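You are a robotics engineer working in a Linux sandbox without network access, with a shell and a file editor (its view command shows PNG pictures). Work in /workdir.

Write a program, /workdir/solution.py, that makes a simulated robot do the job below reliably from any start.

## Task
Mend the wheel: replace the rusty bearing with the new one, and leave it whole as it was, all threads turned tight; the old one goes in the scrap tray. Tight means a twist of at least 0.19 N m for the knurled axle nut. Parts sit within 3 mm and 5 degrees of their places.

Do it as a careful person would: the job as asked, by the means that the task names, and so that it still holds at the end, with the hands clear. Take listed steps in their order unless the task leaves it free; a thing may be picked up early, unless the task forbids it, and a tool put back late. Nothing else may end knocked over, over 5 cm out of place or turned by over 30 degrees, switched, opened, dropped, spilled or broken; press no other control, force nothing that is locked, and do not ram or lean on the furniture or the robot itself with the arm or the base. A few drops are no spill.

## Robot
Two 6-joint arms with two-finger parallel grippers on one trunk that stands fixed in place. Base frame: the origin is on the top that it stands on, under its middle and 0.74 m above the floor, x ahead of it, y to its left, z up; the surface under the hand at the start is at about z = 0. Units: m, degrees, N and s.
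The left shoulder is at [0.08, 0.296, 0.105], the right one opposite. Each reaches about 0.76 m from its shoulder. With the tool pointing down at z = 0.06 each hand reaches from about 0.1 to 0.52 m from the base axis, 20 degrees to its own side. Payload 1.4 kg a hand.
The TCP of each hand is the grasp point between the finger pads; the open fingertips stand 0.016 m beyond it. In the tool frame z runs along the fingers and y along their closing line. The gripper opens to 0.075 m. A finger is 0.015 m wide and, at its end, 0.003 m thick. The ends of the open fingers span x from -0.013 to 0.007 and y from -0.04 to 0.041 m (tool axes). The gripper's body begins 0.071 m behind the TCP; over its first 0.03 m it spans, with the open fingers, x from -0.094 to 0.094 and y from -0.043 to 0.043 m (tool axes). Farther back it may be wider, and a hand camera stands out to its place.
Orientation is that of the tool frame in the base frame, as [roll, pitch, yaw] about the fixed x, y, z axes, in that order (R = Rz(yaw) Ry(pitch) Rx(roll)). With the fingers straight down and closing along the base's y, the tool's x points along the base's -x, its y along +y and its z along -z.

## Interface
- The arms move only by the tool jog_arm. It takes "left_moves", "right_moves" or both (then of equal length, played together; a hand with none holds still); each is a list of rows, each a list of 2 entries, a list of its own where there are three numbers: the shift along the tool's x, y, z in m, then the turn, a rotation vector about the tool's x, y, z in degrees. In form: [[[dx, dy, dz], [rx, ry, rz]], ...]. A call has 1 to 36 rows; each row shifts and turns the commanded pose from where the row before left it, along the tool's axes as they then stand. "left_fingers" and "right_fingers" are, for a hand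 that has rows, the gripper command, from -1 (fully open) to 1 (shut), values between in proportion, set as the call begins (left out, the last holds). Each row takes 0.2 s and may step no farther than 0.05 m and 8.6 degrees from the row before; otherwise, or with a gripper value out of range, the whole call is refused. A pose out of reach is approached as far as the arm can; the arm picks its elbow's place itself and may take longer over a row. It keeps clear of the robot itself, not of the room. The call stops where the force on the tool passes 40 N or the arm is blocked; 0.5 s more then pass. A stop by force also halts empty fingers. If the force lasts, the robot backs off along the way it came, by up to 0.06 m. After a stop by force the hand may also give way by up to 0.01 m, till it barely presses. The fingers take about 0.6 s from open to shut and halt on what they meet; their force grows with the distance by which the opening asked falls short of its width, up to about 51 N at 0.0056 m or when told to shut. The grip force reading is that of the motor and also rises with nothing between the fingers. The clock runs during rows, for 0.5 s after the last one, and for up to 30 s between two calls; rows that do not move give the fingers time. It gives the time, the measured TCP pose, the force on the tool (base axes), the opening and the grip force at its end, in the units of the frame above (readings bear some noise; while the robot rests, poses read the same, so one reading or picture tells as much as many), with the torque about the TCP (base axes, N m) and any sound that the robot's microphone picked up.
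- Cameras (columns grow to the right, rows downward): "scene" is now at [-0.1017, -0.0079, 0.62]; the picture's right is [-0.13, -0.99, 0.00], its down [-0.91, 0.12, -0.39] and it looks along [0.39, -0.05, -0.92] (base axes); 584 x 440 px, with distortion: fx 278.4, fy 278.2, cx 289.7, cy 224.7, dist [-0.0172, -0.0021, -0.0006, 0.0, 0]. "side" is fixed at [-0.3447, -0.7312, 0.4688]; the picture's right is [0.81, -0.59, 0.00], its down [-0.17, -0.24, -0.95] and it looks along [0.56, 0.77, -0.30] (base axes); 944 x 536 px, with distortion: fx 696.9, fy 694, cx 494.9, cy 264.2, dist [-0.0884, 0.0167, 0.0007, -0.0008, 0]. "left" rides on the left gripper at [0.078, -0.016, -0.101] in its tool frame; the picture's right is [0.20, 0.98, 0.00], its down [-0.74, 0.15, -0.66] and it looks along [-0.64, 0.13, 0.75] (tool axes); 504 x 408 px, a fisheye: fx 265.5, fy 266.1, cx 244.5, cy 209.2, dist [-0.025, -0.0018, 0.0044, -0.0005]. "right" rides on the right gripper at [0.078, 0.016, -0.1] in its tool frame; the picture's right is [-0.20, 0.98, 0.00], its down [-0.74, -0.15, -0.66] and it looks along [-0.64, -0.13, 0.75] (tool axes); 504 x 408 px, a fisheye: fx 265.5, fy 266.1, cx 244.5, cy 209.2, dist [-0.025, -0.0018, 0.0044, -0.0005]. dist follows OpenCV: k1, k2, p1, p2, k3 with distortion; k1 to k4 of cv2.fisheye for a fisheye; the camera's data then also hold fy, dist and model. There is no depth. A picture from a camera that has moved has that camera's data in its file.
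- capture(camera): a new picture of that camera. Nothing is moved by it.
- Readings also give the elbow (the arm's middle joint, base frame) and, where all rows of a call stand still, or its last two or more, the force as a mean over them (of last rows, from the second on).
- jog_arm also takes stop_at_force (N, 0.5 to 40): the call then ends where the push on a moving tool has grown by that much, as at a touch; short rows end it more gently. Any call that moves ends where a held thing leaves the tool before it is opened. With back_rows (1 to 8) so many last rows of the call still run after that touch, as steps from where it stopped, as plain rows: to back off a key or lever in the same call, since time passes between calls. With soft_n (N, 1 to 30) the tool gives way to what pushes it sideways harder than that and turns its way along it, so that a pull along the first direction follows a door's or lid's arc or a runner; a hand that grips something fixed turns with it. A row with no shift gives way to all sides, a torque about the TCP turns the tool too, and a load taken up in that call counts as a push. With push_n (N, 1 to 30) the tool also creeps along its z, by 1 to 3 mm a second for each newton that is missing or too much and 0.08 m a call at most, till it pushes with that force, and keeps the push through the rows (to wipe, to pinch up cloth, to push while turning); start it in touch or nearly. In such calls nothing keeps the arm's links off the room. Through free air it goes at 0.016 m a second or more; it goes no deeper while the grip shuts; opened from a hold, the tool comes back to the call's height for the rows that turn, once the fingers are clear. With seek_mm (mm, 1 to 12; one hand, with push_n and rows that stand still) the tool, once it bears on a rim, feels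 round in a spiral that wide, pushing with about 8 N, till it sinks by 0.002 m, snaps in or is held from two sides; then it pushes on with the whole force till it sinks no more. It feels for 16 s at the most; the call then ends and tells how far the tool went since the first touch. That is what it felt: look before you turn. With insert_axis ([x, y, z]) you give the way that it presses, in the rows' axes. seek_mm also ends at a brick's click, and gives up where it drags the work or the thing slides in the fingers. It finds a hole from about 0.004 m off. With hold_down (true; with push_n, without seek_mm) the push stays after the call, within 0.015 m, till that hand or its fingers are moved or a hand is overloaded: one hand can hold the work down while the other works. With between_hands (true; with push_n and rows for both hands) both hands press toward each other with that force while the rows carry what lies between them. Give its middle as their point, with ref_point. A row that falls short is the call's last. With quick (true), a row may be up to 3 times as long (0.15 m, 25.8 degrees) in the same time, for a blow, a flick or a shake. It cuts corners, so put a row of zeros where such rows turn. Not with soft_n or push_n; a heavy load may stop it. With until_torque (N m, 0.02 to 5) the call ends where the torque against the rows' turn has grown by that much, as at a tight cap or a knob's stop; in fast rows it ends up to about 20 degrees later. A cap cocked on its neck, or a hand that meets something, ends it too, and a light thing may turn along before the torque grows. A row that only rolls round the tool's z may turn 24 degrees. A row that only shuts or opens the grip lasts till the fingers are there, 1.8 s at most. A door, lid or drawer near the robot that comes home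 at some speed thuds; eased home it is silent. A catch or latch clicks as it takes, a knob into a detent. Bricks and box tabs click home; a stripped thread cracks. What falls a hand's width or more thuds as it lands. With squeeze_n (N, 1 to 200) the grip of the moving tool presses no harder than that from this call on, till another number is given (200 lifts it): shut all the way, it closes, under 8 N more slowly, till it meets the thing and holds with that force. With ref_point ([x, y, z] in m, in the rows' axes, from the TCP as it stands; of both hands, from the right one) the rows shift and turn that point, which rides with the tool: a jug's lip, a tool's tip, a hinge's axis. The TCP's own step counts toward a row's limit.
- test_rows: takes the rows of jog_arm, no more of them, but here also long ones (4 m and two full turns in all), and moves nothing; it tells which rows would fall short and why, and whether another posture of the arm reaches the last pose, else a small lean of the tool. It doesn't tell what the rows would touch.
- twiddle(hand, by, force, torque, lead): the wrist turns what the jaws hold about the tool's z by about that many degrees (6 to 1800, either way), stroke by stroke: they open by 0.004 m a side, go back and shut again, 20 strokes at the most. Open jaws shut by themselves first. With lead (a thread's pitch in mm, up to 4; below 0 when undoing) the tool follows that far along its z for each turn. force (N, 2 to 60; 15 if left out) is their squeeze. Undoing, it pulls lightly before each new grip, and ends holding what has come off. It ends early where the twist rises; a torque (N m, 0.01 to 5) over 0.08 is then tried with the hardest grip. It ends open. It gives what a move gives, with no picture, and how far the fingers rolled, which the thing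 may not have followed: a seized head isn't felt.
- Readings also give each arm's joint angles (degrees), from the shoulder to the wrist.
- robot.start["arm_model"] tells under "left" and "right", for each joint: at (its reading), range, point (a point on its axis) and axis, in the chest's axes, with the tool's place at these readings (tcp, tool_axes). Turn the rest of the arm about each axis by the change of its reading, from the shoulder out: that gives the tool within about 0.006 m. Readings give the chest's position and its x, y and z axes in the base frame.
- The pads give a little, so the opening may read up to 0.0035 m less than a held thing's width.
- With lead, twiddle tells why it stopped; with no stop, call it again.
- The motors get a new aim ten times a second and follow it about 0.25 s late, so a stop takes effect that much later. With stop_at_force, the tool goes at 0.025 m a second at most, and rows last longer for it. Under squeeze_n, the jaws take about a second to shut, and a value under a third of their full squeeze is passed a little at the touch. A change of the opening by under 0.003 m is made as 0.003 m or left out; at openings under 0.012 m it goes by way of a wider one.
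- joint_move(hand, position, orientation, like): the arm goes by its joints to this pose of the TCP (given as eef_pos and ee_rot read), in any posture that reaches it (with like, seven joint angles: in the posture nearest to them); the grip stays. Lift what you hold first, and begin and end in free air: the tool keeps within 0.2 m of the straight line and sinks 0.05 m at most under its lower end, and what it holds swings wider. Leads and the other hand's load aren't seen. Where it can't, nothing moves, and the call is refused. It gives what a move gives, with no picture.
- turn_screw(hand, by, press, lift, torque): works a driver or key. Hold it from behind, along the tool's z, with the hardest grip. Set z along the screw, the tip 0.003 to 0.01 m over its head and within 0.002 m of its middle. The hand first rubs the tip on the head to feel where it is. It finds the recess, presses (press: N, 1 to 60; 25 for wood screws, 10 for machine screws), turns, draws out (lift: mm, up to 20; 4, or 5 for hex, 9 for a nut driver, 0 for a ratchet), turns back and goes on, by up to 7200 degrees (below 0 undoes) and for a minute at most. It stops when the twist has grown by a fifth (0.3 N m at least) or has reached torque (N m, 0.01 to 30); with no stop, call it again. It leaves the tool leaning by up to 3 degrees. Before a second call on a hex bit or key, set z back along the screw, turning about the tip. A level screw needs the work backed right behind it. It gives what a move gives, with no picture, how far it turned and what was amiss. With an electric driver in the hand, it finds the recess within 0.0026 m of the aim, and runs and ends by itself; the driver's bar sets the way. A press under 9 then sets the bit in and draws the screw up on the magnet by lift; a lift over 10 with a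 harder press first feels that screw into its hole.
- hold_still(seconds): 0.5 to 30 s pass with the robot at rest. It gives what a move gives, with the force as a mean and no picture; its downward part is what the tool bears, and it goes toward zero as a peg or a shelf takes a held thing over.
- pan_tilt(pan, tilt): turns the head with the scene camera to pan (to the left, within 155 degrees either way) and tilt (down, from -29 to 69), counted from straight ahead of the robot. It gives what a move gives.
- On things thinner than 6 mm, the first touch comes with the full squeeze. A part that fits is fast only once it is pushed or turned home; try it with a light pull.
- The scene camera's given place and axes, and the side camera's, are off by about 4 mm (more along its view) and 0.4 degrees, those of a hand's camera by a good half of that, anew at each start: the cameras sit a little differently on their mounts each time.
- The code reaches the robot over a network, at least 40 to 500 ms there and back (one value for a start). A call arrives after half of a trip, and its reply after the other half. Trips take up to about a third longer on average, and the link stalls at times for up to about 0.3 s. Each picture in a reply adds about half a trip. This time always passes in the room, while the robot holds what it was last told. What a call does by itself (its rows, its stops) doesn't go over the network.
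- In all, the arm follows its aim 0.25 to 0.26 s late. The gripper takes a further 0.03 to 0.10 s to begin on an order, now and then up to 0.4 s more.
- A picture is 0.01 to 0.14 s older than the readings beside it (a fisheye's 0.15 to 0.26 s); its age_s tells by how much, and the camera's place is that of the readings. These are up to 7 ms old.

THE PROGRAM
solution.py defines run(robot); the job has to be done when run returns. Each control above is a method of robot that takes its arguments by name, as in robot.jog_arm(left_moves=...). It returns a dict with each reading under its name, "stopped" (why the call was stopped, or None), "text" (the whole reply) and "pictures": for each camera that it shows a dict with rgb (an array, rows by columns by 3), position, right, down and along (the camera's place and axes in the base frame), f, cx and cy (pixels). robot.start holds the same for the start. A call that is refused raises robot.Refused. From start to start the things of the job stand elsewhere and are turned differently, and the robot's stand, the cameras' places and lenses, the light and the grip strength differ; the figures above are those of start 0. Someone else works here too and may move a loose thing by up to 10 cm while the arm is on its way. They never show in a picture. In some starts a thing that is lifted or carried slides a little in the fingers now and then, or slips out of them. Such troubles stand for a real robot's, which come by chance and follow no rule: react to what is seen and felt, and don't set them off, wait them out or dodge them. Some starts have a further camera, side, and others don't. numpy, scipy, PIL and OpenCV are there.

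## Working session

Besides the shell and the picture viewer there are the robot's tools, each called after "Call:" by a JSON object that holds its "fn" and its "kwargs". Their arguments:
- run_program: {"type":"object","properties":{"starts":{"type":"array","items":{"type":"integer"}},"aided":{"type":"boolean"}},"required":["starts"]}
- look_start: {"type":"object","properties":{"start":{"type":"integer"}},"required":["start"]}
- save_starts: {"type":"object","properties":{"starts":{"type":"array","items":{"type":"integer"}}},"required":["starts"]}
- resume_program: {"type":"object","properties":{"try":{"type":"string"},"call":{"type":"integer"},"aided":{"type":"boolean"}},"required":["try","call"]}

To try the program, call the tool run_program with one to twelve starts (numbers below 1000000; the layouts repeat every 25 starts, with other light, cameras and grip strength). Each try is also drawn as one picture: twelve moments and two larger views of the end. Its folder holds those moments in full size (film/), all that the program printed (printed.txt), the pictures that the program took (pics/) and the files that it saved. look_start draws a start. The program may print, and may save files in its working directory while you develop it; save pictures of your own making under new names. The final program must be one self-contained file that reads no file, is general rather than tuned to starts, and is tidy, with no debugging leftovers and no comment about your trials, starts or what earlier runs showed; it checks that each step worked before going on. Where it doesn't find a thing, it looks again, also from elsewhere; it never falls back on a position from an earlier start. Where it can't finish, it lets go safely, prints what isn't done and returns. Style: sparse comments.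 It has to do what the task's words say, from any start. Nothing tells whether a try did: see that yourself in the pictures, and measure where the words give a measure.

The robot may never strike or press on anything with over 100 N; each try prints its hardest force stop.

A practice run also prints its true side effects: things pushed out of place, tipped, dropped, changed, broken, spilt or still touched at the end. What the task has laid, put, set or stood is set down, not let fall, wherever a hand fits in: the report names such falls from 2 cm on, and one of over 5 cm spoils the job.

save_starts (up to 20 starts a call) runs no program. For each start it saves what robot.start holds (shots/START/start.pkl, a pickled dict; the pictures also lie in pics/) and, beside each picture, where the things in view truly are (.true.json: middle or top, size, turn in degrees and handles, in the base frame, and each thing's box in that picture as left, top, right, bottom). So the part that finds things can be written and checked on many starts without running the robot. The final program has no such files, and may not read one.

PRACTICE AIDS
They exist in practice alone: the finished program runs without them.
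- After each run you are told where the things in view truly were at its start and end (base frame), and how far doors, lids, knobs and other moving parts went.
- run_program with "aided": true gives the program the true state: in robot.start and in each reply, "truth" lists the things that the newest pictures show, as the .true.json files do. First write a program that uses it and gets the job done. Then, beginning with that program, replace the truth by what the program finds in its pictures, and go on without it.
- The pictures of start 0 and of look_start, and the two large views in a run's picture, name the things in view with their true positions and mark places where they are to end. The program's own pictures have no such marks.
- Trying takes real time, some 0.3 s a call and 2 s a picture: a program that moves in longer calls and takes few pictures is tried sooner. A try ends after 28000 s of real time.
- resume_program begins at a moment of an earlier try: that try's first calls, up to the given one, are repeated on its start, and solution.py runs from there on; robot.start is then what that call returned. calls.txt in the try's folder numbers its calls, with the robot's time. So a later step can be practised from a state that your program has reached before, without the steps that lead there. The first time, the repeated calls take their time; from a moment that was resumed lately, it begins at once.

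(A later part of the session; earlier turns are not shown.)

Call:
{"fn": "run_program", "kwargs": {"starts": [3,13,18,44,17,29,31,46,47,48,49,35], "aided": true}}

```text
start 3: the program ran to its end; ended at 1116 s after 626 calls; force stops 0; side effects: none; picture: runs/031_start3/film.png
truly, at the start (base frame, m): bearing middle [0.121, -0.193, 0.008], turned 81.0 degrees; sack truck wheel middle [0.165, 0.0, 0.071], turned -90.0 degrees; bearing middle [0.165, 0.0, 0.1], turned -90.0 degrees; spacer collar middle [0.165, 0.0, 0.113], turned -90.0 degrees; knurled axle nut middle [0.165, 0.0, 0.127], turned -90.0 degrees; hub cap middle [0.165, 0.0, 0.144], turned -90.0 degrees; scrap tray inside top [0.26, -0.27, 0.004], turned -90.0 degrees; scrap tray middle [0.26, -0.27, 0.018], turned -90.0 degrees; leaflet middle [0.413, 0.108, 0.133], turned -85.0 degrees; deadbolt middle [0.665, -0.06, 0.01], turned -11.0 degrees; bolt keep middle [0.315, 0.7, 0.012], turned -86.0 degrees
truly, at the end (base frame, m): bearing middle [0.165, 0.0, 0.042], turned -22.0 degrees; sack truck wheel middle [0.165, 0.0, 0.071], turned -89.0 degrees; bearing middle [0.165, 0.0, 0.1], turned -88.0 degrees; spacer collar middle [0.165, 0.0, 0.113], turned -88.0 degrees; knurled axle nut middle [0.165, 0.0, 0.127], turned -74.0 degrees; hub cap middle [0.165, 0.0, 0.144], turned -92.0 degrees; rusty bearing middle [0.256, -0.27, 0.012], turned -36.0 degrees; scrap tray inside top [0.26, -0.27, 0.004], turned -90.0 degrees; scrap tray middle [0.26, -0.27, 0.018], turned -90.0 degrees; lock cover middle [0.305, 0.84, 0.007], turned -90.0 degrees
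truly, parts that move: way bar (green end pushed in: it drives in; red: o slides from -5 (shut) to 5 (open) mm: 5 at the start, 5 to 5 on the way, 5 at the end; electric cross screwdriver shaft turns from 0 (shut) to 360 (open) degrees: -0 at the start, -0 to -0 on the way, -0 at the end
The wheel is mended.

start 13: the program ran to its end; ended at 1144 s after 806 calls; force stops 0; side effects: none; picture: runs/031_start13/film.png
truly, at the start (base frame, m): bearing middle [0.028, -0.146, 0.008], turned -109.0 degrees; sack truck wheel middle [0.165, -0.05, 0.071], turned -90.0 degrees; bearing middle [0.165, -0.05, 0.1], turned -90.0 degrees; spacer collar middle [0.165, -0.05, 0.113], turned -90.0 degrees; knurled axle nut middle [0.165, -0.05, 0.127], turned -90.0 degrees; hub cap middle [0.165, -0.05, 0.144], turned -90.0 degrees; scrap tray inside top [0.26, -0.32, 0.004], turned -90.0 degrees; scrap tray middle [0.26, -0.32, 0.018], turned -90.0 degrees; leaflet middle [0.437, 0.033, 0.133], turned -109.0 degrees; deadbolt middle [0.665, -0.11, 0.01], turned -11.0 degrees; bolt keep middle [0.315, 0.65, 0.012], turned -86.0 degrees; way bar (green end pushed in: it drives in; red: o middle [0.514, 0.713, 0.108], slid to 0.005 (shut -0.005, open 0.005); electric cross screwdriver middle [0.519, 0.713, 0.159], turned -90.0 degrees; electric cross screwdriver shaft middle [0.52, 0.713, 0.055], turned to -0.0 degrees (shut 0.0, open 360.0); door key middle [0.429, 0.735, 0.042], turned -90.0 degrees
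truly, at the end (base frame, m): bearing middle [0.165, -0.05, 0.042], turned 37.0 degrees; sack truck wheel middle [0.165, -0.05, 0.071], turned -89.0 degrees; bearing middle [0.165, -0.05, 0.1], turned -90.0 degrees; spacer collar middle [0.165, -0.05, 0.113], turned -90.0 degrees; knurled axle nut middle [0.165, -0.05, 0.127], turned -7.0 degrees; hub cap middle [0.165, -0.05, 0.144], turned -87.0 degrees; rusty bearing middle [0.253, -0.326, 0.012], turned -24.0 degrees; scrap tray inside top [0.26, -0.32, 0.004], turned -90.0 degrees; scrap tray middle [0.26, -0.32, 0.018], turned -90.0 degrees; bolt keep middle [0.315, 0.65, 0.012], turned -86.0 degrees; leaflet middle [0.437, 0.033, 0.133], turned -109.0 degrees; lock cover middle [0.305, 0.79, 0.007], turned -90.0 degrees; electric cross screwdriver middle [0.519, 0.713, 0.159], turned -90.0 degrees; way bar (green end pushed in: it drives in; red: o middle [0.514, 0.713, 0.108], slid to 0.005 (shut -0.005, open 0.005); square spindle middle [0.425, 0.78, 0.033], turned -90.0 degrees
truly, parts that move: way bar (green end pushed in: it drives in; red: o slides from -5 (shut) to 5 (open) mm: 5 at the start, 5 to 5 on the way, 5 at the end; electric cross screwdriver shaft turns from 0 (shut) to 360 (open) degrees: -0 at the start, -0 to -0 on the way, -0 at the end
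wheel: the wheel catches on the axle
The wheel is mended.

start 18: the program ran to its end; ended at 514 s after 726 calls; force stops 0; side effects: none; picture: runs/031_start18/film.png
truly, at the start (base frame, m): bearing middle [0.004, -0.213, 0.008], turned 171.0 degrees; sack truck wheel middle [0.165, 0.0, 0.071], turned -90.0 degrees; bearing middle [0.165, 0.0, 0.1], turned -90.0 degrees; spacer collar middle [0.165, 0.0, 0.113], turned -90.0 degrees; knurled axle nut middle [0.165, 0.0, 0.127], turned -90.0 degrees; hub cap middle [0.165, 0.0, 0.144], turned -90.0 degrees; scrap tray inside top [0.26, -0.27, 0.004], turned -90.0 degrees; scrap tray middle [0.26, -0.27, 0.018], turned -90.0 degrees; leaflet middle [0.367, 0.088, 0.133], turned -91.0 degrees; bolt keep middle [0.315, 0.7, 0.012], turned -86.0 degrees; deadbolt middle [0.665, -0.06, 0.01], turned -11.0 degrees; door key middle [0.429, 0.785, 0.042], turned -90.0 degrees
truly, at the end (base frame, m): bearing middle [0.004, -0.213, 0.008], turned 171.0 degrees; sack truck wheel middle [0.153, 0.615, 0.028], turned 57.0 degrees; bearing middle [0.219, 0.477, 0.008], turned 32.0 degrees; spacer collar middle [0.334, 0.483, 0.005], turned 19.0 degrees; knurled axle nut middle [0.271, 0.413, 0.008], turned -28.0 degrees; hub cap middle [0.347, 0.398, 0.009], turned 5.0 degrees; rusty bearing middle [0.259, -0.275, 0.012], turned -35.0 degrees; scrap tray inside top [0.26, -0.27, 0.004], turned -90.0 degrees; scrap tray middle [0.26, -0.27, 0.018], turned -90.0 degrees; bolt keep middle [0.315, 0.7, 0.012], turned -86.0 degrees; leaflet middle [0.367, 0.088, 0.133], turned -91.0 degrees; door key middle [0.429, 0.785, 0.042], turned -90.0 degrees; lock cover middle [0.305, 0.84, 0.007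], turned -90.0 degrees
truly, parts that move: way bar (green end pushed in: it drives in; red: o slides from -5 (shut) to 5 (open) mm: 5 at the start, 5 to 5 on the way, 5 at the end; electric cross screwdriver shaft turns from 0 (shut) to 360 (open) degrees: -0 at the start, -0 to -0 on the way, -0 at the end
w bearing
new bearing: the right hand cannot get to the new bearing
new bearing: the right hand cannot get to the new bearing
new bearing: the right hand cannot get to the new bearing
new bearing: the right hand cannot get to the new bearing
new bearing: the right hand cannot get to the new bearing
Stopped: the new bearing could not be put in its place. Not done: fitting the new bearing, making ro

start 44: the program ran to its end; ended at 1137 s after 715 calls; force stops 0; side effects: none; picture: runs/031_start44/film.png
truly, at the start (base frame, m): bearing middle [0.116, -0.018, 0.008], turned 152.0 degrees; sack truck wheel middle [0.165, 0.1, 0.071], turned -90.0 degrees; bearing middle [0.165, 0.1, 0.1], turned -90.0 degrees; spacer collar middle [0.165, 0.1, 0.113], turned -90.0 degrees; knurled axle nut middle [0.165, 0.1, 0.127], turned -90.0 degrees; hub cap middle [0.165, 0.1, 0.144], turned -90.0 degrees; scrap tray inside top [0.26, -0.17, 0.004], turned -90.0 degrees; leaflet middle [0.396, 0.149, 0.133], turned -99.0 degrees; scrap tray middle [0.26, -0.17, 0.018], turned -90.0 degrees
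truly, at the end (base frame, m): bearing middle [0.165, 0.1, 0.042], turned 100.0 degrees; sack truck wheel middle [0.165, 0.1, 0.071], turned -94.0 degrees; bearing middle [0.165, 0.1, 0.1], turned -101.0 degrees; spacer collar middle [0.165, 0.1, 0.113], turned -90.0 degrees; knurled axle nut middle [0.165, 0.1, 0.127], turned -94.0 degrees; hub cap middle [0.165, 0.1, 0.144], turned -91.0 degrees; rusty bearing middle [0.257, -0.173, 0.012], turned -50.0 degrees; scrap tray inside top [0.26, -0.17, 0.004], turned -90.0 degrees; scrap tray middle [0.26, -0.17, 0.018], turned -90.0 degrees; bolt keep middle [0.315, 0.8, 0.012], turned -86.0 degrees; leaflet middle [0.396, 0.149, 0.133], turned -99.0 degrees
truly, parts that move: way bar (green end pushed in: it drives in; red: o slides from -5 (shut) to 5 (open) mm: 5 at the start, 5 to 5 on the way, 5 at the end; electric cross screwdriver shaft turns from 0 (shut) to 360 (open) degrees: -0 at the start, -0 to -0 on the way, -0 at the end
rusty bearing: the rusty bearing slipped out
outer bearing: the outer bearing catches on the axle
outer bearing: the outer bearing catches on the axle
outer bearing: the outer bearing catches on the axle
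The wheel is mended.

start 17: the program ran to its end; ended at 1473 s after 854 calls; force stops 0; side effects: none; picture: runs/031_start17/film.png
truly, at the start (base frame, m): bearing middle [-0.003, -0.113, 0.008], turned -132.0 degrees; sack truck wheel middle [0.165, -0.05, 0.071], turned -90.0 degrees; bearing middle [0.165, -0.05, 0.1], turned -90.0 degrees; spacer collar middle [0.165, -0.05, 0.113], turned -90.0 degrees; knurled axle nut middle [0.165, -0.05, 0.127], turned -90.0 degrees; hub cap middle [0.165, -0.05, 0.144], turned -90.0 degrees; scrap tray inside top [0.26, -0.32, 0.004], turned -90.0 degrees; scrap tray middle [0.26, -0.32, 0.018], turned -90.0 degrees; leaflet middle [0.447, -0.079, 0.133], turned -85.0 degrees; bolt keep middle [0.315, 0.65, 0.012], turned -86.0 degrees; way bar (green end pushed in: it drives in; red: o middle [0.514, 0.713, 0.108], slid to 0.005 (shut -0.005, open 0.005); electric cross screwdriver middle [0.519, 0.713, 0.159], turned -90.0 degrees; deadbolt middle [0.665, -0.11, 0.01], turned -11.0 degrees; electric cross screwdriver shaft middle [0.52, 0.713, 0.055], turned to -0.0 degrees (shut 0.0, open 360.0); door key middle [0.429, 0.735, 0.042], turned -90.0 degrees
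truly, at the end (base frame, m): bearing middle [0.165, -0.05, 0.042], turned -20.0 degrees; sack truck wheel middle [0.165, -0.05, 0.071], turned -92.0 degrees; bearing middle [0.165, -0.05, 0.1], turned -91.0 degrees; spacer collar middle [0.165, -0.05, 0.113], turned -85.0 degrees; knurled axle nut middle [0.165, -0.05, 0.127], turned -14.0 degrees; hub cap middle [0.165, -0.05, 0.144], turned -88.0 degrees; rusty bearing middle [0.26, -0.319, 0.012], turned -38.0 degrees; scrap tray inside top [0.26, -0.32, 0.004], turned -90.0 degrees; scrap tray middle [0.26, -0.32, 0.018], turned -90.0 degrees; bolt keep middle [0.316, 0.652, 0.012], turned -86.0 degrees; leaflet middle [0.447, -0.079, 0.133], turned -85.0 degrees; door key middle [0.429, 0.735, 0.042], turned -90.0 degrees; lock cover middle [0.305, 0.79, 0.007], turned -90.0 degrees; electric cross screwdriver middle [0.519, 0.713, 0.159], turned -90.0 degrees; way bar (green end pushed in: it drives in; red: o middle [0.514, 0.713, 0.108], slid to 0.005 (shut -0.005, open 0.005); square spindle middle [0.425, 0.78, 0.033], turned -90.0 degrees
truly, parts that move: way bar (green end pushed in: it drives in; red: o slides from -5 (shut) to 5 (open) mm: 5 at the start, 5 to 5 on the way, 5 at the end; electric cross screwdriver shaft turns from 0 (shut) to 360 (open) degrees: -0 at the start, -0 to -0 on the way, -0 at the end
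outer bearing: the outer bearing slipped out
The wheel is mended.

start 29: the program ran to its end; ended at 381 s after 215 calls; force stops 0; side effects: none; picture: runs/031_start29/film.png
truly, at the start (base frame, m): bearing middle [0.198, -0.062, 0.008], turned 34.0 degrees; sack truck wheel middle [0.165, 0.05, 0.071], turned -90.0 degrees; bearing middle [0.165, 0.05, 0.1], turned -90.0 degrees; spacer collar middle [0.165, 0.05, 0.113], turned -90.0 degrees; knurled axle nut middle [0.165, 0.05, 0.127], turned -90.0 degrees; hub cap middle [0.165, 0.05, 0.144], turned -90.0 degrees; scrap tray inside top [0.26, -0.22, 0.004], turned -90.0 degrees; scrap tray middle [0.26, -0.22, 0.018], turned -90.0 degrees; leaflet middle [0.443, 0.101, 0.133], turned -77.0 degrees; deadbolt middle [0.665, -0.01, 0.01], turned -11.0 degrees
truly, at the end (base frame, m): bearing middle [0.198, -0.062, 0.008], turned 34.0 degrees; sack truck wheel middle [0.165, 0.05, 0.071], turned -90.0 degrees; bearing middle [0.165, 0.05, 0.1], turned -90.0 degrees; spacer collar middle [0.165, 0.05, 0.113], turned -90.0 degrees; knurled axle nut middle [0.324, 0.171, 0.018], turned 27.0 degrees; hub cap middle [0.271, 0.397, 0.009], turned -3.0 degrees; scrap tray inside top [0.26, -0.22, 0.004], turned -90.0 degrees; scrap tray middle [0.26, -0.22, 0.018], turned -90.0 degrees; bolt keep middle [0.315, 0.75, 0.012], turned -86.0 degrees
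nut: the nut slipped out
nut: the left hand cannot get to the nut
nut: the left hand cannot get to the nut
nut: the left hand cannot get to the nut
nut: the left hand cannot get to the nut
nut: the left hand cannot get to the nut
Stopped: the nut could not be put in its place. Not done: taking off the nut, taking off the collar,

start 31: the program ran to its end; ended at 946 s after 588 calls; force stops 0; side effects: none; picture: runs/031_start31/film.png
truly, at the start (base frame, m): bearing middle [0.245, -0.038, 0.008], turned -126.0 degrees; sack truck wheel middle [0.165, 0.05, 0.071], turned -90.0 degrees; bearing middle [0.165, 0.05, 0.1], turned -90.0 degrees; spacer collar middle [0.165, 0.05, 0.113], turned -90.0 degrees; knurled axle nut middle [0.165, 0.05, 0.127], turned -90.0 degrees; hub cap middle [0.165, 0.05, 0.144], turned -90.0 degrees; scrap tray inside top [0.26, -0.22, 0.004], turned -90.0 degrees; scrap tray middle [0.26, -0.22, 0.018], turned -90.0 degrees; leaflet middle [0.459, 0.046, 0.133], turned -94.0 degrees; deadbolt middle [0.665, -0.01, 0.01], turned -11.0 degrees
truly, at the end (base frame, m): bearing middle [0.165, 0.05, 0.042], turned -105.0 degrees; sack truck wheel middle [0.165, 0.05, 0.071], turned -89.0 degrees; bearing middle [0.165, 0.05, 0.1], turned -78.0 degrees; spacer collar middle [0.165, 0.05, 0.113], turned -89.0 degrees; knurled axle nut middle [0.165, 0.05, 0.127], turned 8.0 degrees; hub cap middle [0.165, 0.05, 0.144], turned -89.0 degrees; rusty bearing middle [0.26, -0.216, 0.012], turned -130.0 degrees; scrap tray inside top [0.261, -0.218, 0.004], turned -90.0 degrees; scrap tray middle [0.261, -0.218, 0.018], turned -90.0 degrees; bolt keep middle [0.315, 0.75, 0.012], turned -86.0 degrees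; leaflet middle [0.459, 0.046, 0.133], turned -94.0 degrees
truly, parts that move: way bar (green end pushed in: it drives in; red: o slides from -5 (shut) to 5 (open) mm: 5 at the start, 5 to 5 on the way, 5 at the end; electric cross screwdriver shaft turns from 0 (shut) to 360 (open) degrees: -0 at the start, -0 to -0 on the way, -0 at the end
The wheel is mended.

start 46: the program ran to its end; ended at 1078 s after 657 calls; force stops 0; side effects: none; picture: runs/031_start46/film.png
truly, at the start (base frame, m): bearing middle [0.182, -0.126, 0.008], turned 97.0 degrees; sack truck wheel middle [0.165, 0.0, 0.071], turned -90.0 degrees; bearing middle [0.165, 0.0, 0.1], turned -90.0 degrees; spacer collar middle [0.165, 0.0, 0.113], turned -90.0 degrees; knurled axle nut middle [0.165, 0.0, 0.127], turned -90.0 degrees; hub cap middle [0.165, 0.0, 0.144], turned -90.0 degrees; scrap tray inside top [0.26, -0.27, 0.004], turned -90.0 degrees; scrap tray middle [0.26, -0.27, 0.018], turned -90.0 degrees; leaflet middle [0.446, 0.089, 0.133], turned -87.0 degrees; deadbolt middle [0.665, -0.06, 0.01], turned -11.0 degrees; bolt keep middle [0.315, 0.7, 0.012], turned -86.0 degrees
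truly, at the end (base frame, m): bearing middle [0.165, 0.0, 0.042], turned -121.0 degrees; sack truck wheel middle [0.165, 0.0, 0.071], turned -89.0 degrees; bearing middle [0.165, 0.0, 0.1], turned -89.0 degrees; spacer collar middle [0.165, 0.0, 0.113], turned -89.0 degrees; knurled axle nut middle [0.165, 0.0, 0.127], turned -87.0 degrees; hub cap middle [0.165, 0.0, 0.144], turned -89.0 degrees; rusty bearing middle [0.253, -0.275, 0.012], turned -39.0 degrees; scrap tray inside top [0.26, -0.27, 0.004], turned -90.0 degrees; scrap tray middle [0.26, -0.27, 0.018], turned -90.0 degrees; bolt keep middle [0.315, 0.7, 0.012], turned -86.0 degrees; door key middle [0.429, 0.785, 0.042], turned -90.0 degrees; lock cover middle [0.305, 0.84, 0.007], turned -90.0 degrees; leaflet middle [0.446, 0.089, 0.133], turned -87.0 degrees
truly, parts that move: way bar (green end pushed in: it drives in; red: o slides from -5 (shut) to 5 (open) mm: 5 at the start, 5 to 5 on the way, 5 at the end; electric cross screwdriver shaft turns from 0 (shut) to 360 (open) degrees: -0 at the start, -0 to -0 on the way, -0 at the end
The wheel is mended.

start 47: the program ran to its end; ended at 1155 s after 637 calls; force stops 0; side effects: none; picture: runs/031_start47/film.png
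truly, at the start (base frame, m): bearing middle [0.13, -0.129, 0.008], turned 9.0 degrees; sack truck wheel middle [0.165, 0.1, 0.071], turned -90.0 degrees; bearing middle [0.165, 0.1, 0.1], turned -90.0 degrees; spacer collar middle [0.165, 0.1, 0.113], turned -90.0 degrees; knurled axle nut middle [0.165, 0.1, 0.127], turned -90.0 degrees; hub cap middle [0.165, 0.1, 0.144], turned -90.0 degrees; scrap tray inside top [0.26, -0.17, 0.004], turned -90.0 degrees; leaflet middle [0.447, 0.159, 0.133], turned -98.0 degrees; scrap tray middle [0.26, -0.17, 0.018], turned -90.0 degrees
truly, at the end (base frame, m): bearing middle [0.165, 0.1, 0.042], turned -104.0 degrees; sack truck wheel middle [0.165, 0.099, 0.071], turned -84.0 degrees; bearing middle [0.165, 0.1, 0.1], turned -90.0 degrees; spacer collar middle [0.165, 0.1, 0.113], turned -91.0 degrees; knurled axle nut middle [0.165, 0.1, 0.127], turned -94.0 degrees; hub cap middle [0.165, 0.1, 0.144], turned -90.0 degrees; rusty bearing middle [0.262, -0.173, 0.012], turned -44.0 degrees; scrap tray inside top [0.26, -0.17, 0.004], turned -90.0 degrees; scrap tray middle [0.26, -0.17, 0.018], turned -90.0 degrees; bolt keep middle [0.315, 0.8, 0.012], turned -86.0 degrees; leaflet middle [0.447, 0.159, 0.133], turned -98.0 degrees
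truly, parts that move: way bar (green end pushed in: it drives in; red: o slides from -5 (shut) to 5 (open) mm: 5 at the start, 5 to 5 on the way, 5 at the end; electric cross screwdriver shaft turns from 0 (shut) to 360 (open) degrees: -0 at the start, -0 to -0 on the way, -0 at the end
collar: the collar slipped out
The wheel is mended.

start 48: the program ran to its end; ended at 963 s after 583 calls; force stops 0; side effects: none; picture: runs/031_start48/film.png
truly, at the start (base frame, m): bearing middle [0.065, -0.111, 0.008], turned 42.0 degrees; sack truck wheel middle [0.165, 0.05, 0.071], turned -90.0 degrees; bearing middle [0.165, 0.05, 0.1], turned -90.0 degrees; spacer collar middle [0.165, 0.05, 0.113], turned -90.0 degrees; knurled axle nut middle [0.165, 0.05, 0.127], turned -90.0 degrees; hub cap middle [0.165, 0.05, 0.144], turned -90.0 degrees; scrap tray inside top [0.26, -0.22, 0.004], turned -90.0 degrees; scrap tray middle [0.26, -0.22, 0.018], turned -90.0 degrees; leaflet middle [0.477, -0.072, 0.133], turned -90.0 degrees; deadbolt middle [0.665, -0.01, 0.01], turned -11.0 degrees
truly, at the end (base frame, m): bearing middle [0.165, 0.05, 0.042], turned -29.0 degrees; sack truck wheel middle [0.165, 0.05, 0.071], turned -86.0 degrees; bearing middle [0.165, 0.05, 0.1], turned -71.0 degrees; spacer collar middle [0.165, 0.05, 0.113], turned -90.0 degrees; knurled axle nut middle [0.165, 0.05, 0.127], turned -42.0 degrees; hub cap middle [0.165, 0.05, 0.144], turned -91.0 degrees; rusty bearing middle [0.253, -0.221, 0.012], turned -33.0 degrees; scrap tray inside top [0.26, -0.22, 0.004], turned -90.0 degrees; scrap tray middle [0.26, -0.22, 0.018], turned -90.0 degrees; leaflet middle [0.477, -0.072, 0.133], turned -90.0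 degrees; bolt keep middle [0.315, 0.75, 0.012], turned -86.0 degrees
truly, parts that move: way bar (green end pushed in: it drives in; red: o slides from -5 (shut) to 5 (open) mm: 5 at the start, 5 to 5 on the way, 5 at the end; electric cross screwdriver shaft turns from 0 (shut) to 360 (open) degrees: -0 at the start, -0 to -0 on the way, -0 at the end
The wheel is mended.

start 49: the program ran to its end; ended at 1063 s after 594 calls; force stops 0; side effects: none; picture: runs/031_start49/film.png
truly, at the start (base frame, m): bearing middle [0.133, -0.077, 0.008], turned -75.0 degrees; sack truck wheel middle [0.165, 0.05, 0.071], turned -90.0 degrees; bearing middle [0.165, 0.05, 0.1], turned -90.0 degrees; spacer collar middle [0.165, 0.05, 0.113], turned -90.0 degrees; knurled axle nut middle [0.165, 0.05, 0.127], turned -90.0 degrees; hub cap middle [0.165, 0.05, 0.144], turned -90.0 degrees; scrap tray inside top [0.26, -0.22, 0.004], turned -90.0 degrees; scrap tray middle [0.26, -0.22, 0.018], turned -90.0 degrees; leaflet middle [0.421, 0.12, 0.133], turned -96.0 degrees; deadbolt middle [0.665, -0.01, 0.01], turned -11.0 degrees
truly, at the end (base frame, m): bearing middle [0.165, 0.05, 0.042], turned -131.0 degrees; sack truck wheel middle [0.165, 0.05, 0.071], turned -90.0 degrees; bearing middle [0.165, 0.05, 0.1], turned -90.0 degrees; spacer collar middle [0.165, 0.05, 0.113], turned -90.0 degrees; knurled axle nut middle [0.165, 0.05, 0.127], turned -64.0 degrees; hub cap middle [0.165, 0.05, 0.144], turned -91.0 degrees; rusty bearing middle [0.253, -0.224, 0.012], turned -44.0 degrees; scrap tray inside top [0.26, -0.22, 0.004], turned -90.0 degrees; scrap tray middle [0.26, -0.22, 0.018], turned -90.0 degrees; bolt keep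 middle [0.315, 0.75, 0.012], turned -86.0 degrees
truly, parts that move: way bar (green end pushed in: it drives in; red: o slides from -5 (shut) to 5 (open) mm: 5 at the start, 5 to 5 on the way, 5 at the end; electric cross screwdriver shaft turns from 0 (shut) to 360 (open) degrees: -0 at the start, -0 to -0 on the way, -0 at the end
The wheel is mended.

start 35: the program ran to its end; ended at 1178 s after 695 calls; force stops 0; side effects: none; picture: runs/031_start35/film.png
truly, at the start (base frame, m): bearing middle [0.034, -0.109, 0.008], turned 129.0 degrees; sack truck wheel middle [0.165, 0.05, 0.071], turned -90.0 degrees; bearing middle [0.165, 0.05, 0.1], turned -90.0 degrees; spacer collar middle [0.165, 0.05, 0.113], turned -90.0 degrees; knurled axle nut middle [0.165, 0.05, 0.127], turned -90.0 degrees; hub cap middle [0.165, 0.05, 0.144], turned -90.0 degrees; scrap tray inside top [0.26, -0.22, 0.004], turned -90.0 degrees; scrap tray middle [0.26, -0.22, 0.018], turned -90.0 degrees; leaflet middle [0.465, -0.029, 0.133], turned -87.0 degrees; deadbolt middle [0.665, -0.01, 0.01], turned -11.0 degrees
truly, at the end (base frame, m): bearing middle [0.165, 0.05, 0.042], turned 87.0 degrees; sack truck wheel middle [0.166, 0.05, 0.071], turned -89.0 degrees; bearing middle [0.165, 0.05, 0.1], turned -114.0 degrees; spacer collar middle [0.165, 0.05, 0.113], turned -90.0 degrees; knurled axle nut middle [0.165, 0.05, 0.127], turned -81.0 degrees; hub cap middle [0.165, 0.05, 0.144], turned -90.0 degrees; rusty bearing middle [0.252, -0.221, 0.012], turned -43.0 degrees; scrap tray inside top [0.26, -0.22, 0.004], turned -90.0 degrees; scrap tray middle [0.26, -0.22, 0.018], turned -90.0 degrees; bolt keep middle [0.315, 0.75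, 0.012], turned -86.0 degrees; leaflet middle [0.465, -0.029, 0.133], turned -87.0 degrees
truly, parts that move: way bar (green end pushed in: it drives in; red: o slides from -5 (shut) to 5 (open) mm: 5 at the start, 5 to 5 on the way, 5 at the end; electric cross screwdriver shaft turns from 0 (shut) to 360 (open) degrees: -0 at the start, -0 to -0 on the way, -0 at the end
The wheel is mended.
```

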